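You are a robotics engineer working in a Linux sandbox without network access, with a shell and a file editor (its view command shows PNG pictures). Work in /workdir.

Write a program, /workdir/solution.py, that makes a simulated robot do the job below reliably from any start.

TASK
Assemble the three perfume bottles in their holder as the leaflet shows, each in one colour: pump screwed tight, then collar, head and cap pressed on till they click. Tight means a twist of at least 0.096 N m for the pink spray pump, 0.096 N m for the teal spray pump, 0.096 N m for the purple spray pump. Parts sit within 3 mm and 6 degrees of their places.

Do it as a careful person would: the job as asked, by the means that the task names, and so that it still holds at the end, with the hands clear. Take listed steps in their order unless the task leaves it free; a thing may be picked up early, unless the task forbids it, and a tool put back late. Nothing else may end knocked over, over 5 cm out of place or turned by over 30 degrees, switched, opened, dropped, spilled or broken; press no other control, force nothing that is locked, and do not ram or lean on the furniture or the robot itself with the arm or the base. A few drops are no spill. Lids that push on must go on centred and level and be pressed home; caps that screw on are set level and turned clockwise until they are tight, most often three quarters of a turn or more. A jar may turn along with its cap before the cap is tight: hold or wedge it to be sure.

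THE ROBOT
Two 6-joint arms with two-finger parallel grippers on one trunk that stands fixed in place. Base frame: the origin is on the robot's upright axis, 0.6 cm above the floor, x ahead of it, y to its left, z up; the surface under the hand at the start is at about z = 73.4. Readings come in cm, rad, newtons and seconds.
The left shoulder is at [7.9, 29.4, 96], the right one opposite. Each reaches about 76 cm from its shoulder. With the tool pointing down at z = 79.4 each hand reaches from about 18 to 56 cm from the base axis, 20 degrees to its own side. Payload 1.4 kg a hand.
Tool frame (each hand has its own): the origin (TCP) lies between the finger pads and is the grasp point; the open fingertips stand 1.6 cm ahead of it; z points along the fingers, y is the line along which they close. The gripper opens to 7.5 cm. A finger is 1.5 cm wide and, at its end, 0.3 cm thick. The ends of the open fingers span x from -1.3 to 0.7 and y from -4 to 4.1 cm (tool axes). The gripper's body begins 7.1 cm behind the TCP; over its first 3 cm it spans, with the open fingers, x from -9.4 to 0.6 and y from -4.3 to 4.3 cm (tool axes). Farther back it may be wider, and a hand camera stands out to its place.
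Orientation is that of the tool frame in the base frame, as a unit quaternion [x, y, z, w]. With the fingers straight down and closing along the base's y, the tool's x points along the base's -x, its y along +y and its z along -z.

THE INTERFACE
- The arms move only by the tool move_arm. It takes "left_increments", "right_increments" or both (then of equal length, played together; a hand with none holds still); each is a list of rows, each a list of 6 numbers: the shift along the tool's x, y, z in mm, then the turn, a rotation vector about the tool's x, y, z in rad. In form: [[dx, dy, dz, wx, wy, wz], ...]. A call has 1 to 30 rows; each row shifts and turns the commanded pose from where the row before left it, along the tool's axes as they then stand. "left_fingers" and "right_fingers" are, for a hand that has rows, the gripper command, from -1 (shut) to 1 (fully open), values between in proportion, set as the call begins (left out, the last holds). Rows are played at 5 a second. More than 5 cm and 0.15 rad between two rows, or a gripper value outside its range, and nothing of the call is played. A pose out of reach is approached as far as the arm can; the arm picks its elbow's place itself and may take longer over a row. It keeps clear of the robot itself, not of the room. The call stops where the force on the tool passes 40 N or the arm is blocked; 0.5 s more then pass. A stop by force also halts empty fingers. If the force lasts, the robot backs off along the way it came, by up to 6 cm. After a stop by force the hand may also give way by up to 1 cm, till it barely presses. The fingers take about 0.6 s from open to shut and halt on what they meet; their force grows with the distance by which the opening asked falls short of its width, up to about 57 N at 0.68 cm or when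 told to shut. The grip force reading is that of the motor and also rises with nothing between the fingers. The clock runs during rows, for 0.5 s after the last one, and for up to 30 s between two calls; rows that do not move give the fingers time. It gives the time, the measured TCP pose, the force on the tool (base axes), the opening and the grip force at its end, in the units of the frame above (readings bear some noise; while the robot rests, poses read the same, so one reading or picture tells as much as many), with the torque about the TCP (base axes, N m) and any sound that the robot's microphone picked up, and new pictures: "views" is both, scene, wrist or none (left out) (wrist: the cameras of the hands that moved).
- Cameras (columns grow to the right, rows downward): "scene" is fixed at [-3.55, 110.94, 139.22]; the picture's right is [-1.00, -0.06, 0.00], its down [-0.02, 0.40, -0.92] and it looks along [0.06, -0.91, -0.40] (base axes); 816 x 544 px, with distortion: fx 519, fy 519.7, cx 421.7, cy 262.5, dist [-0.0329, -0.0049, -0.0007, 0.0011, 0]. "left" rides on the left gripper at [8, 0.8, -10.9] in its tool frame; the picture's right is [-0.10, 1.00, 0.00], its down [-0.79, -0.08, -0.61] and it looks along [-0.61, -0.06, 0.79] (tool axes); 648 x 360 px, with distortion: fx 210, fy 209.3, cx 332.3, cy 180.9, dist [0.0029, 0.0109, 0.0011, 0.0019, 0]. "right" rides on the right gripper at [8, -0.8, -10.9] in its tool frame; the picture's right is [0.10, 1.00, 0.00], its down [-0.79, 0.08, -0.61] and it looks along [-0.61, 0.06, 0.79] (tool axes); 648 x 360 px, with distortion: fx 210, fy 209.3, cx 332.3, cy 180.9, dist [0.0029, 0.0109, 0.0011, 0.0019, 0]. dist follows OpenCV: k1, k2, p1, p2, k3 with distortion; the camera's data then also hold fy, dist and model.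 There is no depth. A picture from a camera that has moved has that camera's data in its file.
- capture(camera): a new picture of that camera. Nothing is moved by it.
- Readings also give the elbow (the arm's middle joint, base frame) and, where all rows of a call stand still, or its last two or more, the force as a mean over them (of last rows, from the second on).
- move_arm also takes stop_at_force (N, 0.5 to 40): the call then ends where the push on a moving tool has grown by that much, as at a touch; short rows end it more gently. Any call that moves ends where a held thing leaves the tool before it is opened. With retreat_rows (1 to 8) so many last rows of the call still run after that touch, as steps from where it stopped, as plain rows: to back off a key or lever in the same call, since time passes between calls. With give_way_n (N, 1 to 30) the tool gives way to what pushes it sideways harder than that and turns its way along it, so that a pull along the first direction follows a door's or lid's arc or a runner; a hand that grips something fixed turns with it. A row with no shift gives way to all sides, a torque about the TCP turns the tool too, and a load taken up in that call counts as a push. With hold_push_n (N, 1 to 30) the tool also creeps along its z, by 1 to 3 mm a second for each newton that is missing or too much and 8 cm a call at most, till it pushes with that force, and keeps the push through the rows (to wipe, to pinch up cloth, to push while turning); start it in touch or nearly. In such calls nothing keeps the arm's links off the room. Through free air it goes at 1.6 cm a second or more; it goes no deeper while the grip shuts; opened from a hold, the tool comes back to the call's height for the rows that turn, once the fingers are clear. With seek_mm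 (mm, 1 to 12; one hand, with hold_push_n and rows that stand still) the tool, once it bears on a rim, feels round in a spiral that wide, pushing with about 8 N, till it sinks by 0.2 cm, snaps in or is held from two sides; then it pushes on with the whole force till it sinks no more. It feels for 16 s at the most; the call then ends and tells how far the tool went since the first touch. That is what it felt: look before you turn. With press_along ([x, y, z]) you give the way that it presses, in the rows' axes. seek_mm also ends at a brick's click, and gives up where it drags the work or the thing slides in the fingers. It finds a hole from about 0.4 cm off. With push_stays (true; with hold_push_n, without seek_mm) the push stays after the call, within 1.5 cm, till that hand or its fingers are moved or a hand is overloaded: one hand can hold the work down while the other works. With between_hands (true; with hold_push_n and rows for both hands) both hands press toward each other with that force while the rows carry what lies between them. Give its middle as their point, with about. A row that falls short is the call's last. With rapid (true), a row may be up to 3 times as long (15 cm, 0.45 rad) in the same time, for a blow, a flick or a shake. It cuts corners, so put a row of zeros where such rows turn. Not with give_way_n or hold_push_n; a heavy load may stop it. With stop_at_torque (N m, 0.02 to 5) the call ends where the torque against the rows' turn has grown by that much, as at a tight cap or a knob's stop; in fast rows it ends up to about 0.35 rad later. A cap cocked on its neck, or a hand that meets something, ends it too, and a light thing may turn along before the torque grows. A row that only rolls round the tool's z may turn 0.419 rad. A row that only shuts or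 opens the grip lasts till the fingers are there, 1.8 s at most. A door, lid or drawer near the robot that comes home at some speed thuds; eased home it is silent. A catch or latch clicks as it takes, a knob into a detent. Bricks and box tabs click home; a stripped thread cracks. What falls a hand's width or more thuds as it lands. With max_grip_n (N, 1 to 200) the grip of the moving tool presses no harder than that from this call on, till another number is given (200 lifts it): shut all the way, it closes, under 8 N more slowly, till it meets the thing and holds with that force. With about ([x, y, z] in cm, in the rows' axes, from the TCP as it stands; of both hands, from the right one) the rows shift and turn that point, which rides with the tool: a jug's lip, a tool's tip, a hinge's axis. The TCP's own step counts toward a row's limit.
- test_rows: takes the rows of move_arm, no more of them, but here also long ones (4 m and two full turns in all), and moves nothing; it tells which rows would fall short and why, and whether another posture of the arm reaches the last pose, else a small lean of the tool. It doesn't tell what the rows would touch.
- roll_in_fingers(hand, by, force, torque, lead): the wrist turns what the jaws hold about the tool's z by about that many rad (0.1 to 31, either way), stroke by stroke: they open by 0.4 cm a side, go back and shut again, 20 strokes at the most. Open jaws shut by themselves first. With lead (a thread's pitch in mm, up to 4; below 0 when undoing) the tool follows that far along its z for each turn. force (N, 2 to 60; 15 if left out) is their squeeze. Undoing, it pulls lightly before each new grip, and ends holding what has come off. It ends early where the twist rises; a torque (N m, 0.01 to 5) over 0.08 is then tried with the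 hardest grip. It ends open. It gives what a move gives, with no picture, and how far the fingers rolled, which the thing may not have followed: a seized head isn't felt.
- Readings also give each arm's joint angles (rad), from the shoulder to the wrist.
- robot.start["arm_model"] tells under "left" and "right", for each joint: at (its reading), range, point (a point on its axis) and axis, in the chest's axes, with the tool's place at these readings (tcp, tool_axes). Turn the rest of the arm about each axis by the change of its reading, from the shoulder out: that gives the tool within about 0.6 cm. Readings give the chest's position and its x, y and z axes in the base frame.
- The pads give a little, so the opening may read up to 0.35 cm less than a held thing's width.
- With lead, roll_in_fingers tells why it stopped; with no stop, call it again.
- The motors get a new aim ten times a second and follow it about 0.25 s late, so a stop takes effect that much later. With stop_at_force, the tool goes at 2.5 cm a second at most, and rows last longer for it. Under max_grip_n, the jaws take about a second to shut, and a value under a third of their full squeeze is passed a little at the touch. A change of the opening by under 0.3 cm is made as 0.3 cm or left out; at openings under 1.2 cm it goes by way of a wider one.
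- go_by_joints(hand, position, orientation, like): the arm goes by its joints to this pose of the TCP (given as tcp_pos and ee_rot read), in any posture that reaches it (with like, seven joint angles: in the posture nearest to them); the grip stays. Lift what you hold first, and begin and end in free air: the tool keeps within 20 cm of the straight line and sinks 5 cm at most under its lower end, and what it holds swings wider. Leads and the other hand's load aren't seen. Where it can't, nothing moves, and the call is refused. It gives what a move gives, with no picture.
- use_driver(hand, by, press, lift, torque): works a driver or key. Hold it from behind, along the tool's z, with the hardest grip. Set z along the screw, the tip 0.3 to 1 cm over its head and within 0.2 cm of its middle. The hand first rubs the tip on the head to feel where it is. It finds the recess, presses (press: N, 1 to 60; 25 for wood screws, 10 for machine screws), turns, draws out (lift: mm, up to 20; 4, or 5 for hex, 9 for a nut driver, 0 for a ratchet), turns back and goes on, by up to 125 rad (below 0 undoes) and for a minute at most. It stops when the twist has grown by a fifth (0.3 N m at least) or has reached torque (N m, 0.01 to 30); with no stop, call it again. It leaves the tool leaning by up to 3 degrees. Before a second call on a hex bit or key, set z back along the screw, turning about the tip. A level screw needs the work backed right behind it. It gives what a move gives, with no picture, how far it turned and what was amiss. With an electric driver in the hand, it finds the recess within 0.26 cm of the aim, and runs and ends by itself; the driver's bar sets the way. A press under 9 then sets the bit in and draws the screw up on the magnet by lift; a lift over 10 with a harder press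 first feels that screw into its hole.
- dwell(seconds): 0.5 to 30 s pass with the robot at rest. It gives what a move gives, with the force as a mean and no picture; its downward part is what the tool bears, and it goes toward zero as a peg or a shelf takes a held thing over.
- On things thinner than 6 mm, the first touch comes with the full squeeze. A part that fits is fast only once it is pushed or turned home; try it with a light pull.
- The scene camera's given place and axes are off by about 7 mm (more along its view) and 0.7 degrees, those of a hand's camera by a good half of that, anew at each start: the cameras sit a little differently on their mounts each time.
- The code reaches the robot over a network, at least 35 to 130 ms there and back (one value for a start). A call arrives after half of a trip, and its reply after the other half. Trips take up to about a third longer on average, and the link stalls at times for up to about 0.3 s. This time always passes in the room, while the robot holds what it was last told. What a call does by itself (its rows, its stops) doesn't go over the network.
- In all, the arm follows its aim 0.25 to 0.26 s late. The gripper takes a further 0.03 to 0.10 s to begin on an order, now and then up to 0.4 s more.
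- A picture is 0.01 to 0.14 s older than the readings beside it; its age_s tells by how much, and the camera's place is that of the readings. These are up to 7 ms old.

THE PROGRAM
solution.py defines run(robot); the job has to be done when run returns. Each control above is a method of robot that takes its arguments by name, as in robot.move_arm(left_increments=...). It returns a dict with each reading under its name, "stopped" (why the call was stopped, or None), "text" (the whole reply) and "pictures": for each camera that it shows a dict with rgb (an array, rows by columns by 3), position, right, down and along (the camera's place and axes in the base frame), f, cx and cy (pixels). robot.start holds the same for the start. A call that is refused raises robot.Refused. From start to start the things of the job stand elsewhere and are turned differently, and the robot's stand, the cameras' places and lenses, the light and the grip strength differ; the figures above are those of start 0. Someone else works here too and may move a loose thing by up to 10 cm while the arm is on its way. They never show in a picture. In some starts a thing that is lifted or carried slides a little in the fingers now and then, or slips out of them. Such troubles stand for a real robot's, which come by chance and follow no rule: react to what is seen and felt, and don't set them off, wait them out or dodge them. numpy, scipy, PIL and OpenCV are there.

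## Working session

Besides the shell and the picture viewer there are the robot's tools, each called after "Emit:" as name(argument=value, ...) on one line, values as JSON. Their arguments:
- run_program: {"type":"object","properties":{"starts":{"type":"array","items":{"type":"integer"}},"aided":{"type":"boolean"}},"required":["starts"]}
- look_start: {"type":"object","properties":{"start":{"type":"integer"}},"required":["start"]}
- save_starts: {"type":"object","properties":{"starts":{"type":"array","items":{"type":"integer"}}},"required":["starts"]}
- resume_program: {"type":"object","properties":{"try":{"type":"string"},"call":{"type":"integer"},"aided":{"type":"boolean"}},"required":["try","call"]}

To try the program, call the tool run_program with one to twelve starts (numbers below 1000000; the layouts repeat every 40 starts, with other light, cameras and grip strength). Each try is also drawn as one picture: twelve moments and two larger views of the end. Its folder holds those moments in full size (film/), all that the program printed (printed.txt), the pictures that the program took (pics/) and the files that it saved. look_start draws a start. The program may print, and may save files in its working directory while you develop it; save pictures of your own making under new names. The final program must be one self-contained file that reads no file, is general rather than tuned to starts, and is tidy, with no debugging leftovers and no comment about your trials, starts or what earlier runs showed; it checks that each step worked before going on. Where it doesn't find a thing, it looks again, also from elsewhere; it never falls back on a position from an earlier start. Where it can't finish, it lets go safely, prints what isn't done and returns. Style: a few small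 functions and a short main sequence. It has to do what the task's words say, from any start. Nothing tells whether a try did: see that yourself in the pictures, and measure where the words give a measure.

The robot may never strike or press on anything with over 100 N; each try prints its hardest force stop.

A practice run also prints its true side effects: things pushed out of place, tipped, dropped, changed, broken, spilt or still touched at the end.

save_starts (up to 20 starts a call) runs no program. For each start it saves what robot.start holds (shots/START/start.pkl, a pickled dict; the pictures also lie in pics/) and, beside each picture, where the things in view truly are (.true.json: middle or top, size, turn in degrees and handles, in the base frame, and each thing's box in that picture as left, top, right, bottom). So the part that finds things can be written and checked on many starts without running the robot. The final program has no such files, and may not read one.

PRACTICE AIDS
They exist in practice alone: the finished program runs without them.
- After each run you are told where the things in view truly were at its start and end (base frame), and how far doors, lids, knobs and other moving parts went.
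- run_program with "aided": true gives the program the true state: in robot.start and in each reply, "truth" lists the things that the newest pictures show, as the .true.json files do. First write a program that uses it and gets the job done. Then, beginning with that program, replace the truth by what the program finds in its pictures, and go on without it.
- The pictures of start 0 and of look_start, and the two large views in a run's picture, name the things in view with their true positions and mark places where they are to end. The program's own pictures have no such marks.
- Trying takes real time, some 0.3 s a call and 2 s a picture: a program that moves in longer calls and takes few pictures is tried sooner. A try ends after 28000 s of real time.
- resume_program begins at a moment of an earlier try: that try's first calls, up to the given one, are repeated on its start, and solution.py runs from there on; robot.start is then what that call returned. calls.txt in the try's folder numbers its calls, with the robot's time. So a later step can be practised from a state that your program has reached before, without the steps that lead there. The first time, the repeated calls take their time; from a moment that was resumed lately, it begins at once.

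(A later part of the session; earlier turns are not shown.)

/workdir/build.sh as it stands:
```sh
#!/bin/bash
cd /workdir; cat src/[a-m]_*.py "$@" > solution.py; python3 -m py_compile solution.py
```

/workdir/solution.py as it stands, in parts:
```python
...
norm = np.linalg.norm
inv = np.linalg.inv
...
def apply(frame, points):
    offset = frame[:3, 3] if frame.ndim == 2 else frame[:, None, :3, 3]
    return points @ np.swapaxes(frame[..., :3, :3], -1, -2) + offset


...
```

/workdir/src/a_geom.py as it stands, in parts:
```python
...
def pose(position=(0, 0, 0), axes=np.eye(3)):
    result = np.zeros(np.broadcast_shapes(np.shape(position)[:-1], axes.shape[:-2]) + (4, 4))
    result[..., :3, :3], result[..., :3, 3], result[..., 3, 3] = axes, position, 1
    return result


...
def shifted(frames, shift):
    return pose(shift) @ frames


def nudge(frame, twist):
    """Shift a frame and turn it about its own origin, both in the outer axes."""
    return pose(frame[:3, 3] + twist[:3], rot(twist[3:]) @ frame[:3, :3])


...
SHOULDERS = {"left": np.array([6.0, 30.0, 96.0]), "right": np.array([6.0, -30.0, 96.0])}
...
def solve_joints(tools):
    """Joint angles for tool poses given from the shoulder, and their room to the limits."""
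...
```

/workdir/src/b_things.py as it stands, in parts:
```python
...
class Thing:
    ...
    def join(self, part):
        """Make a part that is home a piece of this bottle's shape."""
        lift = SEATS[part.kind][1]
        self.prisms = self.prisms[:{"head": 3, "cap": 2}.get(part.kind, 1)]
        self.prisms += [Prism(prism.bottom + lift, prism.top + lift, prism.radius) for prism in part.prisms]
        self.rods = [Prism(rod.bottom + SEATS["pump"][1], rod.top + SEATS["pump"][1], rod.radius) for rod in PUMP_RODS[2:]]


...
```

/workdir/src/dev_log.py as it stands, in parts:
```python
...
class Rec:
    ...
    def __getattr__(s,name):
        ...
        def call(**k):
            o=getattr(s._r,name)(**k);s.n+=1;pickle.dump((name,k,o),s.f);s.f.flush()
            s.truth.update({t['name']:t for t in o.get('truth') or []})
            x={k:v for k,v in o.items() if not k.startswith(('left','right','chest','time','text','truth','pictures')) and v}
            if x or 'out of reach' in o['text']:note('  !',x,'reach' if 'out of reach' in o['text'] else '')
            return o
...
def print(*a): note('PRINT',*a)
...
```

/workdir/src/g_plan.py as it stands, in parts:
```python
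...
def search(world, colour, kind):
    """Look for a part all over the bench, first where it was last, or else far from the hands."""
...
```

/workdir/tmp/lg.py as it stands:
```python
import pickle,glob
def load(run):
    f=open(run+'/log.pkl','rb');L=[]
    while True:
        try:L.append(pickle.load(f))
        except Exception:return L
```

```bash
cd /workdir && sed -i "s/'truth','pictures')) and v}/'truth','pictures','head pan','stops so')) and v}/" src/dev_log.py; sed -i '/head pan\|{.stops so far/d' runs/023_*/notes.txt; grep -A16 "ADVANCE purple bottle" runs/023_start14/notes.txt | head -15 | cut -c1-150; grep -A12 "ADVANCE pink bottle" runs/023_start15/notes.txt | sed -n 5,20p | cut -c1-150; echo;  python3 - <<'E'
import re,glob
for d in sorted(glob.glob('runs/023_*')):
    out=[];n=0
    for l in open(d+'/notes.txt'):
        m=re.search(r'plan \w+ (\w+) \S+ (left|right) seat lean \S+ rel (\S+)',l)
        if 'ADVANCE' in l:cur=None
        if m:cur=[m.group(1)[:2]+m.group(3),0];out.append(cur)
        if 'lower' in l and cur:cur[1]+=1
    print(d[-2:],*[f'{a}:{b}' for a,b in out])
E
```

```text
[157] ADVANCE purple bottle [52.92  8.28  3.14] up 1.00 cpu 26
[157]   plan purple bottle 5.7 right seat lean 42 rel 42 w 3.36
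[176]   picked 3.39 27.0 [-0.26  0.04  0.08 -0.01  0.01 -0.01]
[178]   low {'purple bottle': (0.4, 0)}
[214]   lower False [ 0.   -0.05  1.16  0.   -0.   -0.  ] T [46.0, -21.2, 78.1] tilt 5
[243]   lower False [ 0.02 -0.03  1.42  0.    0.    0.  ] T [46.0, -21.0, 78.3] tilt 6
[271]   lower False [-0.04  0.04  0.49  0.   -0.    0.  ] T [45.9, -21.2, 77.4] tilt 6
[295]   lower False [ 0.1  -0.03  1.38  0.01  0.    0.  ] T [46.0, -21.2, 78.5] tilt 10
[323]   lower False [ 0.05  0.01  1.1  -0.   -0.01  0.01] T [45.9, -21.1, 78.2] tilt 9
[347]   lower False [-0.06  0.01  1.1   0.    0.01 -0.  ] T [46.0, -21.1, 78.2] tilt 9
[369]   lower False [ 0.06  0.03  1.18  0.    0.   -0.  ] T [46.1, -20.9, 78.3] tilt 9
[395]   lower False [-0.03  0.03  0.86  0.    0.    0.  ] T [45.9, -21.4, 77.9] tilt 9
[422]   lower False [ 0.1  -0.03  1.17  0.   -0.   -0.  ] T [46.0, -21.0, 78.2] tilt 10
[451]   lower False [-0.08  0.02  0.9   0.    0.01  0.  ] T [45.9, -21.4, 78.0] tilt 10
[475]   lower False [-0.04  0.01  1.18 -0.    0.   -0.  ] T [46.0, -21.1, 78.2] tilt 10
[61] SEARCH pink bottle
[66]   found pink bottle 0.52 [63.02  6.52  1.68] 0.0
[66] ADVANCE pink bottle [62.65  6.66  1.68] up 0.00 cpu 20
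[66]   plan pink bottle 4.6 left [33.04  8.78  0.  ] lean 42 rel -48 w 4.16
[85]   picked 4.17 25.1 [ 0.07  0.01 -0.11 -0.01 -0.   -0.01]
[98]   lower False [ 0.05 -0.03  0.93  0.01 -0.   -0.  ] T [33.2, 8.9, 77.7] tilt 180
[105] ADVANCE teal bottle [45.95 17.21  3.1 ] up 1.00 cpu 24
[105]   plan teal bottle 5.9 left seat lean 36 rel 36 w 4.16
[121]   picked 4.17 24.9 [-0.25 -0.01  0.09  0.01  0.    0.  ]
[123]   low {'teal bottle': (0.34, 0)}
[165]   lower False [0.   0.02 0.16 0.   0.   0.  ] T [46.0, 17.4, 77.7] tilt 0
[172] ADVANCE purple bottle [45.28  9.87  3.14] up 1.00 cpu 26
[172]   plan purple bottle 6.2 right seat lean 30 rel 30 w 3.36
[190]   picked 3.38 26.0 [-0.09  0.03 -0.28 -0.01 -0.   -0.01]
[230]   lower False [-0.01  0.06  0.1   0.   -0.    0.  ] T [45.3, 10.1, 77.7] tilt 0
[237] ADVANCE pink bottle [33.21  8.66  4.19] up 1.00 cpu 28

12 bo30:6 bo18:2 bo30:3 pu-48:3 pu66:3 pu-48:2 co18:1 co12:1 co12:1 he24:1 he12:1 he12:1 ca18:3 ca18:1 ca42:4
13 bo12:2 bo24:2 bo6:1 pu-54:3 pu-48:2 pu60:3 co18:1 co-6:1 co6:1 he18:2
14 bo42:0 bo36:1 bo42:13 bo0:1 bo18:0 bo18:13 bo18:2 pu66:2 pu-54:2 pu60:2 co18:1 co12:1 co12:4 he18:1 he12:1 he12:1 ca18:2 ca12:1 ca48:2
15 bo24:0 bo36:1 bo30:1 bo30:13 bo24:0 bo-48:1 pu60:2 pu-48:3 pu60:2 co24:1 co18:2 co12:1 he30:3 he36:1 he42:3 he12:0 bo6:1
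16 bo12:1 bo24:2 bo30:2 pu-54:1 pu66:2 pu-54:3 pu60:2 co42:6 co36:13 co18:13 co18:3 co-12:1 he42:1 he24:1 he18:1 ca18:2 ca18:1 ca36:1
17 bo36:11 bo12:1 bo30:3 pu60:4 pu-66:2 pu66:2 co24:2 co18:1 co12:1 he42:1 he18:1 he48:1 ca42:1 ca30:1 ca12:1
18 bo0:1 bo6:2 bo12:1 pu66:2 pu-60:2 pu66:2 co36:1 co12:3 co18:3 he6:1 he12:1
19 bo6:0 bo12:1 bo0:1 bo30:1 pu-66:1 pu-48:1 pu-66:2 pu-66:2 pu-48:1 pu-48:2 co6:1 co0:1 co6:1 he12:1 he6:1 he12:1 ca12:1 ca18:1 ca30:4
```

```bash
cd /workdir && grep -A5 "ADVANCE p.* head" runs/023_start15/notes.txt | head -14 | cut -c1-120; python3 tmp/show.py 023_start14 m 173 176 178; cp tmp/a.png tmp/b.png; python3 tmp/show.py 023_start15 z 1813 1815 1817; python3 -c "
import cv2,numpy as np
a,b=cv2.imread('tmp/b.png'),cv2.imread('tmp/a.png');cv2.imwrite('tmp/a.png',np.vstack([a,b]))"
```

```text
[1592] ADVANCE pink head [ 37.87 -34.34   0.65] up 1.00 cpu 75
[1592]   plan pink head 6.6 right seat lean 30 rel 30 w 1.36
[1610]   picked 1.3 22.4 [-0.18  0.   -0.05 -0.    0.01 -0.  ]
[1649]   lower False [ 0.   -0.02  0.19  0.   -0.   -0.  ] T [0.1 0.1] top 9.0 yaw -131.0 tilt 1 btilt 1
[1660]   press False 1.28 T [0.2 0.1] top 8.9 yaw -131.0 tilt 3 btilt 0
[1687]   lower False [ 0.08  0.    0.07  0.   -0.01 -0.  ] T [0.1 0.1] top 8.9 yaw -132.0 tilt 4 btilt 0
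--
[1798] ADVANCE purple head [59.73 14.65  0.61] up 1.00 cpu 81
[1798]   plan purple head 6.0 left seat lean 42 rel 42 w 1.36
[1814]   picked 1.31 22.0 [ 0.04 -0.   -0.03  0.   -0.   -0.  ]
[1843]   lower False [ 0.12 -0.13  0.12 -0.01 -0.    0.  ] T [ 0.1 -0.3] top 9.0 yaw -160.0 tilt 0 btilt 0
[1852]   press False 1.28 T [ 0.1 -0.2] top 8.9 yaw -160.0 tilt 0 btilt 0
[1872]   lower False [ 0.07 -0.02  0.42 -0.   -0.   -0.  ] T [ 0.1 -0.2] top 9.2 yaw -160.0 tilt 0 btilt 0
--
```

View /workdir/tmp/a.png

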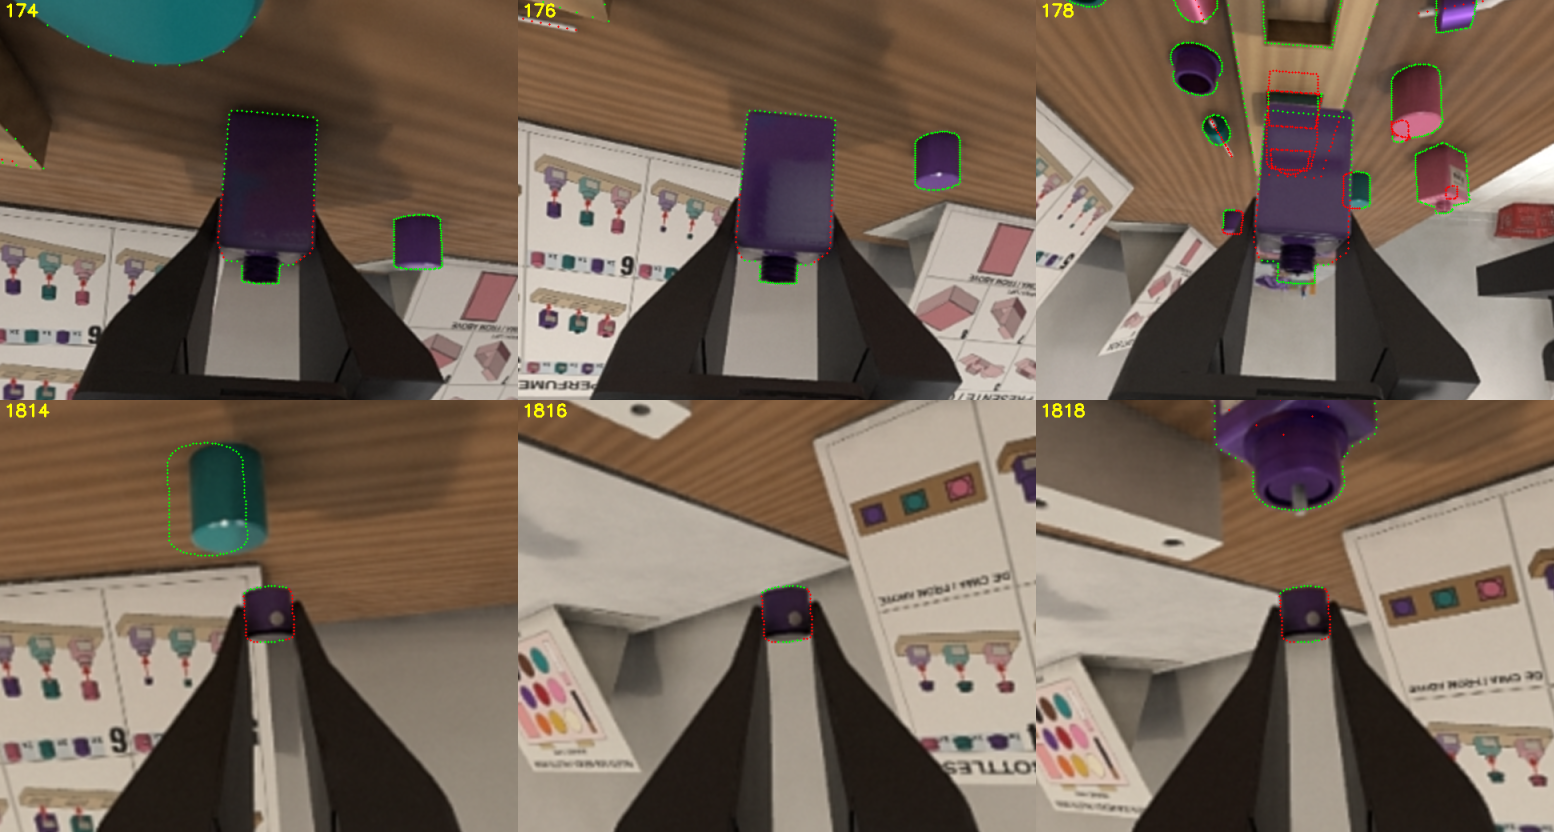

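```bash
cd /workdir && cat > tmp/tr.py <<'E'
import sys,pickle,numpy as np
sys.path[:0]=['/workdir'];from solution import *
NAMES={'bottle':'perfume bottle','pump':'spray pump','collar':'bottle collar','head':'spray head','cap':'bottle cap'}
run,c,kind,a,b=sys.argv[1:6];a,b=int(a),int(b)
f=open(f'/workdir/runs/{run}/log.pkl','rb');n=-1;T={};p0=None;C={}
while n<b:
    name,k,o=pickle.load(f);n+=1;T.update({t['name']:t for t in o.get('truth') or []})
    rd=lambda s:pose(o[s+'_tcp_pos'],Rotation.from_quat(o[s+'_ee_rot']).as_matrix())
    if n==0:C={s:rd(s) for s in('left','right')};continue
    s='left' if 'left_increments' in k else 'right'
    for r in k.get(s+'_increments',[]):C[s]=C[s]@nudge(pose(),np.array(r)/[10,10,10,1,1,1])
    if o['stopped']:C[s]=rd(s)
    if n<a:continue
    p=rd(s)[:3,3];p0=p if p0 is None else p0
    x,bo=T[c+' '+NAMES[kind]],T[c+' perfume bottle']
    f3=lambda v:' '.join(f'{10*u:.1f}' for u in v)
    print(n,'P' if o['pictures'] else '','read',f3(p-p0),'| lag',*np.round((C[s][:3,3]-p)*10).astype(int),'| T',*np.round((np.array(x['centre'])-bo['centre'])*10).astype(int),'t',x['tilt'],bo['tilt'],'| F',*np.round(o[s+'_ft_force']).astype(int),o.get('heard') or '')
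E
python3 tmp/tr.py 023_start16 teal collar 1121 1167;python3 tmp/tr.py 023_start15 purple head 1826 1879
```

```text
Traceback (most recent call last):
  File "/workdir/tmp/tr.py", line 17, in <module>
    print(n,'P' if o['pictures'] else '','read',f3(p-p0),'| lag',*np.round((C[s][:3,3]-p)*10).astype(int),'| T',*np.round((np.array(x['centre'])-bo['centre'])*10).astype(int),'t',x['tilt'],bo['tilt'],'| F',*np.round(o[s+'_ft_force']).astype(int),o.get('heard') or '')
    ~~~~~^^^^^^^^^^^^^^^^^^^^^^^^^^^^^^^^^^^^^^^^^^^^^^^^^^^^^^^^^^^^^^^^^^^^^^^^^^^^^^^^^^^^^^^^^^^^^^^^^^^^^^^^^^^^^^^^^^^^^^^^^^^^^^^^^^^^^^^^^^^^^^^^^^^^^^^^^^^^^^^^^^^^^^^^^^^^^^^^^^^^^^^^^^^^^^^^^^^^^^^^^^^^^^^^^^^^^^^^^^^^^^^^^^^^^^^^^^^^^^^^^^^^^^^^^^^^^^^^^^
  File "/workdir/solution.py", line 1703, in print
    def print(*a): note('PRINT',*a)
                   ~~~~^^^^^^^^^^^^
  File "/workdir/solution.py", line 1702, in note
    builtins.print(f'[{REC.n}]',*a,file=NOTES,flush=True)
                       ^^^
NameError: name 'REC' is not defined. Did you mean: 'Rec'?
Traceback (most recent call last):
  File "/workdir/tmp/tr.py", line 17, in <module>
    print(n,'P' if o['pictures'] else '','read',f3(p-p0),'| lag',*np.round((C[s][:3,3]-p)*10).astype(int),'| T',*np.round((np.array(x['centre'])-bo['centre'])*10).astype(int),'t',x['tilt'],bo['tilt'],'| F',*np.round(o[s+'_ft_force']).astype(int),o.get('heard') or '')
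    ~~~~~^^^^^^^^^^^^^^^^^^^^^^^^^^^^^^^^^^^^^^^^^^^^^^^^^^^^^^^^^^^^^^^^^^^^^^^^^^^^^^^^^^^^^^^^^^^^^^^^^^^^^^^^^^^^^^^^^^^^^^^^^^^^^^^^^^^^^^^^^^^^^^^^^^^^^^^^^^^^^^^^^^^^^^^^^^^^^^^^^^^^^^^^^^^^^^^^^^^^^^^^^^^^^^^^^^^^^^^^^^^^^^^^^^^^^^^^^^^^^^^^^^^^^^^^^^^^^^^^^^
  File "/workdir/solution.py", line 1703, in print
    def print(*a): note('PRINT',*a)
                   ~~~~^^^^^^^^^^^^
  File "/workdir/solution.py", line 1702, in note
    builtins.print(f'[{REC.n}]',*a,file=NOTES,flush=True)
                       ^^^
NameError: name 'REC' is not defined. Did you mean: 'Rec'?
```

```bash
cd /workdir && ./build.sh; rm -f notes.txt; python3 tmp/tr.py 023_start16 teal collar 1123 1167;python3 tmp/tr.py 023_start15 purple head 1830 1879 | sed -n '1,23p;41,50p'
```

```text
1123  read 0.0 0.0 0.0 | lag 0 -1 -1 | T 1 -1 51 t 0 0 | F -4 4 1 
1124  read -0.3 -0.7 -1.1 | lag 0 0 -2 | T 1 -1 50 t 0 0 | F 1 -1 1 
1125  read -0.5 -0.4 -1.6 | lag 0 0 -2 | T 0 -1 49 t 0 0 | F 1 -1 0 
1126  read -2.2 0.9 -4.5 | lag 2 0 1 | T -1 0 46 t 1 0 | F -2 2 0 
1127  read -0.9 0.6 -3.1 | lag 1 0 1 | T -1 0 48 t 1 0 | F -2 2 -1 
1128  read 1.0 1.6 -3.0 | lag 0 -1 1 | T 1 0 48 t 0 0 | F 1 -1 2 
1129  read -0.2 0.8 -3.2 | lag 1 0 2 | T 1 0 47 t 0 0 | F 0 0 -1 
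1130  read -0.5 0.6 -3.0 | lag 1 0 3 | T 1 0 47 t 0 0 | F 2 -1 -1 
1131  read -0.4 0.7 -3.4 | lag 0 -1 2 | T 1 0 47 t 0 0 | F 0 0 1 
1132  read -0.3 0.7 -3.7 | lag 0 -1 0 | T 1 0 47 t 0 0 | F 1 0 0 
1133  read -0.7 -0.3 -3.6 | lag 1 0 -1 | T 0 -1 47 t 1 0 | F 0 -1 0 
1134  read 0.3 0.9 -5.2 | lag 0 0 -1 | T 0 -1 46 t 0 0 | F -2 1 0 
1135  read 0.4 0.6 -6.2 | lag 0 0 -2 | T 0 -1 44 t 0 0 | F 1 -2 0 
1136  read 0.0 0.4 -6.7 | lag 1 1 -3 | T 1 -1 44 t 0 0 | F 1 0 0 
1137  read 0.7 0.3 -7.2 | lag 0 1 -4 | T 1 -1 44 t 2 0 | F 1 0 1 
1138  read -1.0 -1.0 -7.4 | lag 2 1 3 | T 0 -1 43 t 2 0 | F -5 4 0 
1139  read -0.8 1.4 -5.7 | lag 3 -2 7 | T -1 0 44 t 2 0 | F -2 1 -2 
1140  read -0.6 -1.0 -1.7 | lag 4 0 7 | T 1 0 49 t 2 0 | F -6 5 -1 
1141  read 1.8 1.0 0.3 | lag 2 -2 7 | T 2 0 50 t 2 0 | F 5 -4 -3 
1142 P read 1.4 0.6 -0.2 | lag 3 -1 7 | T 2 0 50 t 2 0 | F 0 0 -2 
1143  read 1.4 0.7 -0.6 | lag 2 -2 7 | T 2 0 50 t 2 0 | F -2 2 0 
1144  read 0.2 -0.3 -0.6 | lag 2 -1 6 | T 2 0 49 t 2 0 | F 3 -1 -1 
1145  read 0.2 -0.4 -0.7 | lag 2 -1 5 | T 2 0 49 t 2 0 | F 2 -1 1 
1146  read 0.0 -0.6 -1.3 | lag 2 -1 5 | T 2 0 49 t 2 0 | F -4 2 0 
1147  read 0.0 -0.7 -1.1 | lag 1 -1 4 | T 2 0 49 t 2 0 | F 3 -1 0 
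1148  read 0.2 -0.7 -1.6 | lag 1 -1 3 | T 2 0 49 t 2 0 | F 1 -1 1 
1149  read 0.5 -0.7 -1.6 | lag 1 -1 1 | T 2 -1 49 t 2 0 | F 0 -1 0 
1150  read 1.2 0.0 -2.6 | lag 0 -2 1 | T 2 -1 48 t 1 0 | F 0 -1 2 
1151  read 0.0 -0.5 -3.5 | lag 0 -1 0 | T 1 0 47 t 2 0 | F 0 0 -1 
1152  read -0.3 -0.5 -5.0 | lag 1 -1 0 | T 1 0 46 t 1 0 | F -3 3 1 
1153  read 0.1 -0.4 -5.5 | lag 1 -1 -1 | T 1 0 45 t 1 0 | F -1 1 1 
1154  read 0.4 -0.2 -4.8 | lag 1 -1 5 | T 1 0 45 t 1 0 | F 3 -2 0 
1155  read -2.2 1.6 -4.7 | lag 3 -2 8 | T -1 2 45 t 2 0 | F -1 0 -1 
1156  read -0.4 1.2 -0.1 | lag 2 -2 8 | T 0 1 50 t 2 0 | F -5 4 -1 
1157 P read -1.0 0.7 0.1 | lag 2 -2 8 | T 0 1 50 t 2 0 | F -1 0 -1 
1158  read -0.9 0.6 0.1 | lag 1 -2 6 | T 0 1 50 t 2 0 | F 2 -1 -1 
1159  read -2.0 0.1 -0.8 | lag 2 -1 6 | T 0 1 50 t 2 0 | F -2 2 0 
1160  read -2.3 0.4 -0.3 | lag 2 -1 5 | T -1 1 49 t 2 0 | F 5 -4 0 
1161  read -0.6 0.5 -0.5 | lag 0 -1 4 | T 0 0 50 t 2 0 | F 2 -2 0 
1162  read -3.0 0.9 -2.3 | lag 2 -1 5 | T -1 1 48 t 2 0 | F -3 3 0 
1163  read -2.7 1.3 -2.3 | lag 2 -2 6 | T -1 1 48 t 2 0 | F 2 0 0 
1164  read -2.7 0.5 -2.2 | lag 3 -2 6 | T -1 1 49 t 2 0 | F -3 4 1 
1165  read -2.3 0.9 -1.6 | lag 3 -2 6 | T -1 1 49 t 2 0 | F 0 0 0 
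1166  read -0.9 -0.1 1.7 | lag 2 -2 1 | T 0 0 52 t 2 0 | F -1 2 -1 
1167  read -1.0 -0.4 1.6 | lag 1 -1 0 | T 0 0 52 t 2 0 | F -1 1 0 
1830  read 0.0 0.0 0.0 | lag 0 -1 2 | T 0 -1 58 t 0 0 | F 2 -2 0 
1831  read -0.9 -0.1 -1.1 | lag 1 -1 2 | T -1 -1 56 t 0 0 | F 2 -2 0 
1832  read -1.1 -0.3 -1.4 | lag 1 -2 2 | T -1 -1 56 t 0 0 | F 0 -1 -1 
1833  read -0.5 -0.6 -0.4 | lag 1 -2 1 | T 0 -1 58 t 0 0 | F -2 2 0 
1834  read 0.0 -0.9 0.3 | lag 0 -1 -1 | T 0 -2 58 t 0 0 | F 1 -1 -1 
1835  read -0.2 -1.0 0.0 | lag 0 -1 -2 | T 0 -2 58 t 0 0 | F -1 1 0 
1836  read -0.3 -0.9 -2.1 | lag 0 0 -1 | T 0 -2 56 t 0 0 | F 1 -2 0 
1837  read -0.6 -0.3 -4.0 | lag 1 -1 -1 | T 0 -1 54 t 0 0 | F 0 0 1 
1838  read -0.6 0.0 -4.0 | lag 1 -1 -2 | T 0 -1 54 t 0 0 | F -2 4 0 
1839  read -0.5 -0.6 -4.5 | lag 1 -1 -3 | T 0 -1 53 t 0 0 | F -2 1 0 
1840  read -0.4 -0.8 -5.8 | lag 1 -1 -3 | T 0 -1 52 t 0 0 | F -2 3 0 
1841  read -0.4 -1.0 -5.9 | lag 0 -1 -5 | T 0 -2 52 t 0 0 | F -1 2 0 
1842  read -0.2 -1.9 -6.1 | lag 0 0 -6 | T 1 -2 52 t 0 0 | F -2 2 1 
1843  read -0.5 -3.0 -6.1 | lag 0 2 -8 | T 1 -3 52 t 0 0 | F 2 -2 2 
1844  read 0.3 -2.7 -6.2 | lag -1 2 -8 | T 1 -3 52 t 0 1 | F 1 0 1 
1845  read 0.3 -1.3 -7.4 | lag -10 11 -31 | T 1 -2 52 t 0 0 | F 2 -5 4 
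1846  read -0.4 -1.1 -8.8 | lag -19 23 -52 | T 1 -2 52 t 0 0 | F 0 -1 7 
1847  read -1.2 -1.2 -10.8 | lag -29 35 -72 | T 1 -2 51 t 0 0 | F -5 6 10 
1848  read -2.4 -1.7 -11.2 | lag -38 48 -93 | T 1 -2 52 t 0 0 | F 2 -2 13 
1849  read -4.0 -1.1 -13.7 | lag -47 61 -110 | T 1 -2 52 t 1 0 | F -4 5 16 
1850  read -3.9 -0.6 -15.3 | lag -58 74 -126 | T 1 -2 52 t 1 0 | F -1 2 19 
1851  read -5.0 0.6 -18.4 | lag -68 86 -141 | T 1 -2 52 t 0 0 | F 1 -1 22 
1852  read -0.5 -2.3 -6.5 | lag -4 3 -13 | T 1 -2 52 t 0 0 | F 2 -3 3 
1870  read 0.1 -2.0 -4.4 | lag 1 0 2 | T 1 -2 53 t 0 0 | F -1 2 0 
1871  read 0.4 -1.4 -3.3 | lag 0 0 0 | T 1 -2 55 t 0 0 | F -1 2 1 
1872  read 0.3 -1.9 -3.3 | lag 0 0 -2 | T 1 -2 55 t 0 0 | F -1 0 0 
1873  read 0.4 -1.9 -3.2 | lag 0 0 -2 | T 1 -2 54 t 0 0 | F 1 -1 0 
1874  read -0.8 -0.6 -7.4 | lag -8 10 -22 | T 1 -1 52 t 1 0 | F 0 0 2 
1875  read -0.8 0.2 -9.6 | lag -18 20 -43 | T 0 -1 50 t 1 0 | F 1 -2 7 
1876  read -1.8 0.9 -12.0 | lag -26 30 -63 | T 0 0 49 t 1 0 | F -2 2 8 
1877  read -3.0 0.3 -14.2 | lag -35 42 -82 | T 0 0 48 t 1 0 | F 1 -2 12 
1878  read -3.9 1.6 -17.0 | lag -44 53 -99 | T 0 0 47 t 1 0 | F 0 0 13 
1879  read -2.7 -0.4 -8.8 | lag 1 0 -3 | T 0 0 47 t 1 0 | F -6 7 0 
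```

```bash
cd /workdir && sed -e '$d' tmp/tr.py > tmp/tj.py; cat >> tmp/tj.py <<'E'
    J=lambda P:solve_joints(shifted(P,-SHOULDERS[s]))[0]
    if n==a:j0=J(rd(s));print(j0.round(2))
    print(n,len(k[s+'_increments']),'cmd',*((J(C[s])-j0)*1e3).round().astype(int),'| is',*((J(rd(s))-j0)*1e3).round(1),'| t',round(o['time'],1))
E
python3 tmp/tj.py 023_start16 teal collar 1141 1167
```

```text
[-0.65  0.71 -0.07  0.25 -0.04  0.06]
1141 1 cmd 2 -8 -8 3 -6 0 | is 0.0 0.0 0.0 0.0 0.0 0.0 | t 1450.3
1142 1 cmd 2 -8 -8 3 -6 0 | is -0.9 1.7 -1.9 2.2 -0.6 0.9 | t 1451.0
1143 1 cmd 0 -10 1 -8 -4 2 | is -0.8 2.1 -0.9 0.8 -0.7 1.0 | t 1451.9
1144 1 cmd -2 -13 10 -17 -2 3 | is -4.6 -3.1 11.7 -13.2 2.9 -0.2 | t 1452.7
1145 1 cmd -3 -11 10 -17 -4 5 | is -4.7 -2.8 11.4 -13.4 3.0 -0.3 | t 1453.4
1146 1 cmd -3 -10 10 -17 -5 6 | is -5.9 -1.6 11.6 -14.0 3.4 5.4 | t 1454.2
1147 1 cmd -3 -8 13 -22 -6 5 | is -6.0 -1.7 10.9 -13.2 3.5 5.3 | t 1454.9
1148 1 cmd -3 -6 16 -27 -7 4 | is -5.1 -0.6 11.5 -15.4 1.1 5.4 | t 1455.7
1149 1 cmd -3 -4 18 -30 -7 3 | is -4.2 -1.3 14.0 -19.9 -0.1 3.8 | t 1456.4
1150 1 cmd -3 -2 21 -34 -7 3 | is -2.4 -0.4 17.8 -26.6 -0.0 3.6 | t 1457.2
1151 1 cmd -3 0 23 -36 -7 3 | is -4.1 -1.4 23.8 -31.8 -1.4 3.4 | t 1457.9
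1152 1 cmd -3 4 22 -37 -7 4 | is -4.6 -1.2 31.2 -41.9 -0.8 3.8 | t 1458.9
1153 1 cmd -3 8 19 -35 -7 4 | is -4.0 0.5 30.3 -42.7 -1.2 4.3 | t 1459.6
1154 3 cmd -1 -8 28 -45 -10 6 | is -4.2 -1.1 30.9 -43.2 1.9 3.2 | t 1460.8
1155 1 cmd -1 -15 20 -22 -11 5 | is -3.9 -5.0 30.6 -25.8 -0.5 5.3 | t 1461.5
1156 1 cmd -1 -19 11 -10 -10 4 | is -2.5 -7.6 16.1 -10.8 -0.2 4.8 | t 1462.3
1157 1 cmd -1 -19 11 -10 -10 4 | is -3.4 -8.8 17.7 -11.8 -1.4 3.5 | t 1463.0
1158 1 cmd -2 -19 16 -15 -9 5 | is -3.5 -8.3 16.8 -11.4 -1.4 3.4 | t 1463.9
1159 1 cmd -3 -20 22 -20 -9 5 | is -6.2 -7.4 17.9 -10.8 0.9 3.6 | t 1464.7
1160 1 cmd -3 -21 28 -27 -10 6 | is -5.6 -11.1 23.3 -14.9 -0.7 3.5 | t 1465.4
1161 1 cmd -3 -20 31 -31 -9 6 | is -2.8 -9.2 23.4 -21.9 -4.3 8.4 | t 1466.2
1162 1 cmd -4 -20 33 -31 -7 4 | is -5.8 -12.3 35.1 -27.6 -0.9 6.0 | t 1466.9
1163 1 cmd -4 -17 26 -25 -7 3 | is -4.7 -12.3 35.1 -27.6 -1.6 6.8 | t 1467.7
1164 1 cmd -4 -15 19 -20 -6 1 | is -6.3 -11.9 35.1 -30.1 0.6 3.9 | t 1468.4
1165 1 cmd -4 -13 12 -14 -6 0 | is -5.2 -12.8 34.1 -28.4 0.5 3.1 | t 1469.2
1166 1 cmd -4 -9 11 -15 -6 0 | is -5.1 -11.8 18.1 -13.4 0.4 3.2 | t 1469.9
1167 1 cmd -4 -8 17 -21 -6 0 | is -5.7 -11.3 17.6 -13.5 0.8 2.7 | t 1470.7
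```

```bash
cd /workdir && sed -i 's/\*((J(rd(s))-j0)\*1e3).round(1)/*((np.array(o[s+"_joint angles"])-ja)*1e3).round().astype(int),"| ik",*((J(rd(s))-j0)*1e3).round().astype(int)/; s/j0=J(rd(s));/j0=J(rd(s));ja=np.array(o[s+"_joint angles"]);print(ja);/; s/,.| t.,round(o\[.time.\],1)//' tmp/tj.py; python3 tmp/tj.py 023_start16 teal collar 1141 1167
```

```text
[ 0.651  0.71   0.     1.501  0.257  1.534 -0.058]
[-0.65  0.71 -0.07  0.25 -0.04  0.06]
1141 1 cmd 2 -8 -8 3 -6 0 | is 0 0 0 0 0 0 0 | ik 0 0 0 0 0 0
1142 1 cmd 2 -8 -8 3 -6 0 | is 0 2 0 0 0 0 0 | ik -1 2 -2 2 -1 1
1143 1 cmd 0 -10 1 -8 -4 2 | is 0 2 0 0 0 0 0 | ik -1 2 -1 1 -1 1
1144 1 cmd -2 -13 10 -17 -2 3 | is 3 -3 0 12 -16 4 0 | ik -5 -3 12 -13 3 0
1145 1 cmd -3 -11 10 -17 -4 5 | is 3 -3 0 12 -18 4 0 | ik -5 -3 11 -13 3 0
1146 1 cmd -3 -10 10 -17 -5 6 | is 5 -1 0 12 -16 4 -5 | ik -6 -2 12 -14 3 5
1147 1 cmd -3 -8 13 -22 -6 5 | is 5 -3 0 14 -16 4 -5 | ik -6 -2 11 -13 3 5
1148 1 cmd -3 -6 16 -27 -7 4 | is 5 -3 0 16 -21 4 -5 | ik -5 -1 12 -15 1 5
1149 1 cmd -3 -4 18 -30 -7 3 | is 3 -1 0 17 -25 0 -3 | ik -4 -1 14 -20 0 4
1150 1 cmd -3 -2 21 -34 -7 3 | is 2 -1 0 21 -30 0 -5 | ik -2 0 18 -27 0 4
1151 1 cmd -3 0 23 -36 -7 3 | is 3 -1 0 26 -35 0 -3 | ik -4 -1 24 -32 -1 3
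1152 1 cmd -3 4 22 -37 -7 4 | is 5 -1 0 31 -44 0 -3 | ik -5 -1 31 -42 -1 4
1153 1 cmd -3 8 19 -35 -7 4 | is 3 0 0 31 -46 0 -3 | ik -4 1 30 -43 -1 4
1154 3 cmd -1 -8 28 -45 -10 6 | is 3 -1 0 33 -48 0 -5 | ik -4 -1 31 -43 2 3
1155 1 cmd -1 -15 20 -22 -11 5 | is 3 -5 0 33 -30 2 -5 | ik -4 -5 31 -26 -1 5
1156 1 cmd -1 -19 11 -10 -10 4 | is 2 -8 0 19 -14 0 -5 | ik -3 -8 16 -11 0 5
1157 1 cmd -1 -19 11 -10 -10 4 | is 3 -8 0 19 -14 0 -5 | ik -3 -9 18 -12 -1 3
1158 1 cmd -2 -19 16 -15 -9 5 | is 3 -10 0 19 -14 0 -5 | ik -3 -8 17 -11 -1 3
1159 1 cmd -3 -20 22 -20 -9 5 | is 5 -8 0 21 -16 2 -3 | ik -6 -7 18 -11 1 4
1160 1 cmd -3 -21 28 -27 -10 6 | is 5 -12 0 26 -20 2 -3 | ik -6 -11 23 -15 -1 4
1161 1 cmd -3 -20 31 -31 -9 6 | is 3 -10 0 26 -25 -2 -7 | ik -3 -9 23 -22 -4 8
1162 1 cmd -4 -20 33 -31 -7 4 | is 5 -12 0 37 -30 0 -7 | ik -6 -12 35 -28 -1 6
1163 1 cmd -4 -17 26 -25 -7 3 | is 3 -14 0 37 -30 -2 -7 | ik -5 -12 35 -28 -2 7
1164 1 cmd -4 -15 19 -20 -6 1 | is 5 -12 0 35 -32 0 -5 | ik -6 -12 35 -30 1 4
1165 1 cmd -4 -13 12 -14 -6 0 | is 3 -14 0 35 -30 0 -5 | ik -5 -13 34 -28 1 3
1166 1 cmd -4 -9 11 -15 -6 0 | is 3 -12 0 19 -14 0 -5 | ik -5 -12 18 -13 0 3
1167 1 cmd -4 -8 17 -21 -6 0 | is 5 -12 0 19 -16 0 -3 | ik -6 -11 18 -13 1 3
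```

```bash
cd /workdir && grep -A60 "teal collar doesn" runs/023_start16/notes.txt | head -28 | sed 's/-0\.  /0/g; s/ 0\.  / 0/g; s/yaw.*tilt \(.\) btilt/t \1/' | cut -c1-120
```

```text
[1368] PRINT Trying again, since the teal collar doesn't go home.
[1394]   lower False [ 0.2  -0.2  -0.29 -0.02 -0.01  0] T [-16.1   2.6] top 1.1 t 0 0
[1401] ADVANCE teal collar [32.43  0.15  0.76] up 1.00 cpu 60
[1401]   plan teal collar 6.8 right seat lean 18 rel 18 w 2.8
[1420]   picked 2.56 21.2 [-0.04  0.02 -0.04 0 -0.01 0]
[1442]   lower False [-0.01 -0.01  0.69  0 0  0] T [ 0-0.1] top 7.7 t 1 0
[1461]   lower False [ 0.02  0.02  1.32  0 0 0] T [0.1 0. ] top 8.4 t 1 0
[1488]   lower False [ 0.02  0  0.65  0 -0.01 0] T [-0.1  0. ] top 7.7 t 0 0
[1510]   lower False [ 0.01  0.03  1.35  0.01 0  0] T [0.  0.1] top 8.4 t 1 0
[1537]   lower False [0 -0.04  1.28 0 0  0] T [0.  0.1] top 8.3 t 1 0
[1555]   lower False [ 0.08  0.05  1.33  0.01 0  0] T [0.1 0. ] top 8.3 t 1 0
[1582]   lower False [ 0.09  0.07  1.41  0 -0.01  0] T [0.3 0.2] top 8.5 t 1 0
[1604]   lower False [ 0.08  0.04  0.76  0 -0.01  0] T [0. 0.] top 7.8 t 1 0
[1634]   lower False [ 0.07 -0.02  1.42  0 0  0] T [0.1 0.2] top 8.4 t 1 0
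[1651]   lower False [ 0.05  0.1   1.29  0 0  0] T [ 0-0.1] top 8.3 t 1 0
[1666]   lower False [-0.02 0  1.32  0 0  0] T [0.1 0. ] top 8.4 t 2 0
[1698]   lower False [ 0.08  0  1.27  0 -0.01 0] T [-0.1  0. ] top 8.3 t 2 0
[1699] PRINT Trying again, since the teal collar doesn't go home.
[1723]   lower False [ 0.04  0.07 -0.11  0 0  0] T [-16.2   2.8] top 1.2 t 1 0
[1730] ADVANCE teal collar [32.34  0.49  0.88] up 1.00 cpu 67
[1730]   plan teal collar 6.8 right seat lean 18 rel 18 w 2.8
[1747]   picked 2.54 22.0 [ 0.05  0.01 -0.07  0.01 -0.01  0.02]
[1771]   lower False [ 0.05  0.05  1.36  0 -0.01  0] T [0.1 0.1] top 8.4 t 1 0
[1790]   lower False [ 0.04  0.01  1.45  0 -0.01 0] T [0.2 0. ] top 8.4 t 1 0
[1824]   lower False [ 0.05  0.02  0.05  0 0  0] T [0. 0.] top 7.1 t 1 0
[1829]   ! {'heard': 'snap'} 
[1830]   press True 2.54 T [0. 0.] top 6.9 t 0 0
[1836] ADVANCE purple collar [ 43.58 -17.52   0.83] up 1.00 cpu 70
```

```bash
cd /workdir && cat > tmp/seek.py <<'E'
import numpy as np
from scipy.spatial.transform import Rotation
def run(robot):
    o=robot.start;s='left' if o['left_finger_force']>5 else 'right'
    T={}
    def show(o):
        T.update({t['name']:t for t in o.get('truth') or []})
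        p=np.array(o[s+'_tcp_pos'])
        n=min((n for n in T if n.split()[-1] in('collar','head','cap')),key=lambda n:np.linalg.norm(T[n]['centre']-p));b=T[n.split()[0]+' perfume bottle']
        print(o['time'],n,np.round(np.array(T[n]['centre'])-b['centre'],1),T[n]['tilt'],b['tilt'],b['centre'],o[s+'_ft_force'],o.get('heard'),o['stopped'],{k:v for k,v in o.items() if not k.startswith(('left','right','chest','time','text','truth','pictures','stop','heard'))})
    show(robot.move_arm(**{s+'_increments':[[0]*6]},views='wrist'))
    d=Rotation.from_quat(o[s+'_ee_rot']).inv().apply([0,0,-1])
    o=robot.move_arm(**{s+'_increments':[[0]*6]*2},hold_push_n=22,seek_mm=4,press_along=d.round(3).tolist(),views='wrist')
    show(o);print(o['text'][:300])
E
cp tmp/seek.py solution.py
```

```text
(no output)
```

Emit:
resume_program(try="023_start16", call=1135, aided=true)

```text
start 16: the program ran to its end; ended at 1464 s after 2 calls; force stops 0; side effects: per collar teal is still touched; picture: runs/024_start16/film.png
truly, at the start (base frame, cm): pink perfume bottle middle [34.5, -10.3, 76.7], turned 134.0 degrees; teal perfume bottle middle [52.8, 31.6, 76.7], turned 79.0 degrees; purple perfume bottle middle [33.7, 21.2, 76.7], turned 168.0 degrees; pink spray pump middle [56.6, -4.2, 74.7], turned 105.0 degrees; pink bottle collar middle [63.1, -5.1, 74.5], turned 156.0 degrees; pink spray head middle [65.0, -12.6, 74.3], turned 164.0 degrees; pink bottle cap middle [44.1, -4.5, 75.4], turned -6.0 degrees; teal spray pump middle [42.4, 16.7, 74.7], turned -126.0 degrees; teal bottle collar middle [60.6, 3.7, 74.5], turned 154.0 degrees; teal spray head middle [42.0, 6.2, 74.3], turned -166.0 degrees; teal bottle cap middle [26.9, 6.2, 75.4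], turned 4.0 degrees; purple spray pump middle [62.2, -27.3, 74.7], turned 145.0 degrees; purple bottle collar middle [44.0, -17.7, 74.5], turned 168.0 degrees; purple spray head middle [55.9, -12.9, 74.3], turned 13.0 degrees; purple bottle cap middle [60.1, 9.8, 75.4], turned 122.0 degrees; pink gift box lid flap middle [42.5, 41.6, 73.8], turned to 0.0 degrees (shut 90.0, open 0.0)
truly, at the end (base frame, cm): pink perfume bottle middle [48.4, 6.1, 77.3], turned 95.0 degrees; teal perfume bottle middle [49.1, -2.4, 77.3], turned 94.0 degrees; purple perfume bottle middle [49.7, -10.9, 77.3], turned 94.0 degrees; pink spray pump middle [48.4, 6.1, 78.5], turned 165.0 degrees; pink bottle collar middle [48.4, 6.1, 80.3], turned 144.0 degrees; pink spray head middle [65.0, -12.6, 74.3], turned 164.0 degrees; pink bottle cap middle [44.1, -4.5, 75.4], turned -6.0 degrees; teal spray pump middle [49.2, -2.4, 78.5], turned -154.0 degrees; teal bottle collar middle [49.5, -2.6, 81.3], turned -174.0 degrees; teal spray head middle [42.0, 6.2, 74.3], turned -166.0 degrees; teal bottle cap middle [26.9, 6.2, 75.4], turned 4.0 degrees; purple spray pump middle [49.7, -10.9, 78.5], turned 124.0 degrees; purple bottle collar middle [44.0, -17.7, 74.5], turned 168.0 degrees; purple spray head middle [55.9, -12.9, 74.3], turned 13.0 degrees; purple bottle cap middle [60.1, 9.8, 75.4], turned 122.0 degrees; perfume bottles leaflet middle [78.8, 5.8, 86.9], turned -94.0 degrees
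truly, parts that move: pink gift box lid flap turns from 90 (shut) to 0 (open) degrees: 0 at the start, 0 to 0 on the way, 0 at the end; pink gift box right lid wing turns from 90 (shut) to 0 (open) degrees: 0 at the start, 0 to 0 on the way, 0 at the end
1446.0 teal bottle collar [ 0.  -0.1  4.4] 0 0 [49.1, -2.4, 77.3] [-0.4, 0.0, -0.1] None None {}
1464.0 teal bottle collar [ 0.4 -0.2  4. ] 24 1 [49.1, -2.4, 77.3] [-1.3, 1.9, 12.4] None None {'the left tool went since the first touch': [0.21, -0.09, -0.55]}
time: 1464.0
left_tcp_pos: [48.68, -3.0, 83.09]
left_ee_rot: [0.322, 0.84, -0.155, 0.408]
left_ft_force: [-1.3, 1.9, 12.4]
left_mean force: [-1.45, 0.89, 9.39]
left_moment: [-0.04, 0.11, -0.03]
left_gripper_width: 2.54
left_finger_force: 26.8
left_joint angles: [0.642, 0.651, 0.0, 1.824, -0.234, 1.5
```

```bash
cd /workdir; cat runs/024*/printed.txt | cut -c1-600
```

```text
1446.0 teal bottle collar [ 0.  -0.1  4.4] 0 0 [49.1, -2.4, 77.3] [-0.4, 0.0, -0.1] None None {}
1464.0 teal bottle collar [ 0.4 -0.2  4. ] 24 1 [49.1, -2.4, 77.3] [-1.3, 1.9, 12.4] None None {'the left tool went since the first touch': [0.21, -0.09, -0.55]}
time: 1464.0
left_tcp_pos: [48.68, -3.0, 83.09]
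left_ee_rot: [0.322, 0.84, -0.155, 0.408]
left_ft_force: [-1.3, 1.9, 12.4]
left_mean force: [-1.45, 0.89, 9.39]
left_moment: [-0.04, 0.11, -0.03]
left_gripper_width: 2.54
left_finger_force: 26.8
left_joint angles: [0.642, 0.651, 0.0, 1.824, -0.234, 1.5
```

```bash
cd /workdir && ./build.sh; python3 - <<'E'
import re,glob,collections
D=collections.defaultdict(list)
for d in sorted(glob.glob('runs/023_*')):
    for l in open(d+'/notes.txt'):
        m=re.search(r'plan \w+ (\w+) \S+ (left|right) seat lean \S+ rel (\S+)',l)
        if 'ADVANCE' in l or 'PRINT' in l:cur=None
        if m:cur=[];D[m.group(1)].append((d[-2:],m.group(3),cur))
        m=re.search(r'lower (\w+) \[(.*?)\]',l)
        if m and cur is not None:cur.append(round(10*float(m.group(2).split()[2])))
for k,v in D.items():print(k,' | '.join(f"{a}/{b}: "+','.join(map(str,c[:8])) for a,b,c in v if c))
E
grep -A70 "1886\] PRINT" runs/023_start15/notes.txt | grep -v " low \|found" | head -30 | cut -c1-130
```

```text
bottle 12/30: 19,18,4,3,4,3 | 12/18: 13,0 | 12/30: 18,17,2 | 13/12: 19,0 | 13/24: 11,1 | 13/6: 1 | 14/36: 2 | 14/42: 12,14,5,14,11,11,12,9 | 14/0: 0 | 14/18: 14,15,15,13,12,12,11,15 | 14/18: 14,2 | 15/36: 2 | 15/30: 1 | 15/30: 12,21,18,13,12,12,18,17 | 15/-48: -1 | 15/6: -1 | 16/12: 0 | 16/24: 5,-1 | 16/30: 16,0 | 17/36: 15,19,17,5,5,18,20,16 | 17/12: 1 | 17/30: 14,16,0 | 18/0: 0 | 18/6: 13,0 | 18/12: 0 | 19/12: 0 | 19/0: 0 | 19/30: -1
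pump 12/-48: 38,17,-2 | 12/66: 48,40,1 | 12/-48: 39,1 | 13/-54: 39,15,-1 | 13/-48: 40,0 | 13/60: 40,12,3 | 14/66: 40,0 | 14/-54: 39,1 | 14/60: 40,0 | 15/60: 39,1 | 15/-48: 40,14,1 | 15/60: 38,1 | 16/66: 40,1 | 16/-54: 49,40,-2 | 16/60: 40,0 | 17/60: 38,17,15,0 | 17/-66: 39,2 | 17/66: 39,0 | 18/66: 39,0 | 18/-60: 40,1 | 18/66: 39,0 | 19/-48: 39 | 19/-66: 38,2 | 19/-66: 39,2 | 19/-48: 39,-2
collar 12/18: 5 | 12/12: 0 | 12/12: 0 | 13/18: 2 | 13/-6: 0 | 13/6: 0 | 14/18: -1 | 14/12: 6 | 14/12: 12,13,8,0 | 15/24: 0 | 15/18: 12,0 | 15/12: -1 | 16/42: 13,20,16,11,8,0 | 16/36: 13,14,21,12,12,13,13,13 | 16/18: 7,13,6,14,13,13,14,8 | 16/18: 14,14,0 | 16/-12: -1 | 17/24: 16,1 | 17/18: 0 | 17/12: 3 | 18/36: 0 | 18/12: 12,13,0 | 18/18: 6,16,6 | 19/6: -2 | 19/0: 0 | 19/6: 0
head 12/24: 2 | 12/12: 0 | 12/12: 0 | 13/18: 1,-5 | 14/18: 0 | 14/12: 2 | 14/12: 1 | 15/30: 2,1,1 | 15/36: 0 | 15/42: 1,4 | 16/42: 1 | 16/24: -1 | 16/18: 0 | 17/42: 3 | 17/18: 1 | 17/48: 0 | 18/6: 1 | 18/12: 1 | 19/12: 1 | 19/6: 2 | 19/12: 0
cap 12/18: 8,12,6 | 12/18: 0 | 12/42: 12,19,8,-1 | 14/18: 15,-2 | 14/12: 0 | 14/48: 19,-2 | 16/18: 9,-1 | 16/18: 0 | 16/36: 0 | 17/42: 0 | 17/30: -2 | 17/12: -2 | 19/12: -1 | 19/18: 3 | 19/30: 15,10,14,0
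[1886] PRINT Trying again, since the purple head has shifted in the jaws.
[1890] PRINT Trying again, since the purple head has shifted in the jaws.
[1895]   ! {'heard': 'snap'} 
[1905]   lower False [ 0.28 -0.13  6.59 -0.02 -0.02  0.01] T [ 0.6 -0.3] top 8.7 yaw -153.0 tilt 17 btilt 7
[1912] ADVANCE purple head [30.47  1.08  7.9 ] up 1.00 cpu 85
[1912]   plan purple head 6.9 right seat lean 9 rel 12 w 1.36
[1915] PRINT Trying again, since the purple head isn't where it was.
[1915] SEARCH purple head
[1993] PRINT Trying again, since the purple head is nowhere to be seen.
[1993] SEARCH purple head
[2075] PRINT Trying again, since the purple head is nowhere to be seen.
[2075] ADVANCE purple bottle [30.8   1.04  3.44] up 1.00 cpu 101
[2075]   plan purple bottle 6.8 right seat lean 6 rel 6 w 4.16
[2091]   picked 4.17 25.1 [ 0.01  0.02  0.1   0.   -0.01  0.  ]
[2133]   lower False [ 0.06 -0.01 -0.1  -0.   -0.    0.  ] T [48.1, -17.1, 78.3] tilt 1
[2140] SEARCH purple head
[2161] ADVANCE purple head [32.3  -6.7   0.68] up 0.00 cpu 106
[2161]   plan purple head NONE
[2161]   plan purple cap 7.0 right [ 36.3  -14.4    0.11] lean 0 rel 0 w 3.28
```

```bash
cd /workdir && cat > tmp/slim.py <<'E'
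# strip pictures from logs for fast analysis
import pickle,glob,os,sys
def slim(d):
    if not os.path.exists(d+'/slim.pkl'):
        f=open(d+'/log.pkl','rb');L=[]
        while 1:
            try:n,k,o=pickle.load(f)
            except Exception:break
            o['pictures']=list(o['pictures']);L.append((n,k,o))
        pickle.dump(L,open(d+'/slim.pkl','wb'))
    return pickle.load(open(d+'/slim.pkl','rb'))
E
cd tmp; python3 - <<'E'
from slim import *;import re
for d in sorted(glob.glob('../runs/023_*')):
    L=slim(d);seen=0
    for l in open(d+'/notes.txt'):
        n=re.match(r'\[(\d+)',l);n=n and int(n.group(1))
        m=re.search(r'ADVANCE (\w+) (\w+)',l)
        if m:c,k=m.groups()
        if ' lower' in l:a=n
        if ' press ' in l and k=='head' and (seen<1 or 'False' in l):
            T={};out=[];seen+='True' in l
            for i in range(a-30,n+1):
                o=L[i][2];T.update({t['name']:t for t in o.get('truth') or []});s='left' if 'left_increments' in L[i][1] else 'right'
                if i>=a:out.append(f"{o[s+'_ft_force'][2]:.0f}:{round(10*(T[c+' spray head']['centre'][2]-T[c+' perfume bottle']['centre'][2]))}"+(f"t{T[c+' spray head']['tilt']}" if T[c+' spray head']['tilt']>2 else '')+('*' if o.get('heard') else ''))
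            print(d[-2:],*out)
E
```

```text
12 4:51 3:51 6:52 8:52 9:52 13:51 16:51 15:46* 1:45
13 1:52 2:52 5:52 9:52 9:52 11:52 16:52 19:52 21:52 24:52 25:51t5 28:51t12 3:50t12
13 1:51t12 1:51t12 3:51t12 7:50t12 9:49t12 11:48t12 17:48t12 16:48t12 19:48t12 23:48t12 26:47t12 27:47t12 2:47t12
14 2:52 3:52 4:52 8:52 10:51 14:51 14:47* -1:47
15 2:52 1:52 4:52 7:52 9:52 12:51 17:51 19:51 22:52 26:51 27:51t3 3:51t3
15 3:51t4 2:51t4 4:51t4 8:51t4 11:51t4 14:51t4 18:51t4 20:51t4 23:51t4 24:51t5 3:51t6
15 4:51t5 2:51t5 5:50t5 7:50t6 12:49t6 12:48t6 16:45t6* 2:46t6
15 2:52 1:52 4:52 7:52 10:51 13:52 16:52 19:52 22:52 3:52
15 -0:55 -0:54 2:52 7:50 8:49 12:48 13:47 -0:47
16 2:52 2:52 5:51 6:51 9:50 12:49 15:49 17:46* -1:46
17 1:53 0:53 2:52 5:52 9:52 12:52 15:52 16:52 22:52 22:45t9* -0:46t10
18 3:52 3:52 6:51 8:50 11:49 13:49 14:46* 2:46
19 4:51 4:51 6:50 9:50 12:49 13:48 16:48 18:45* 1:45
```

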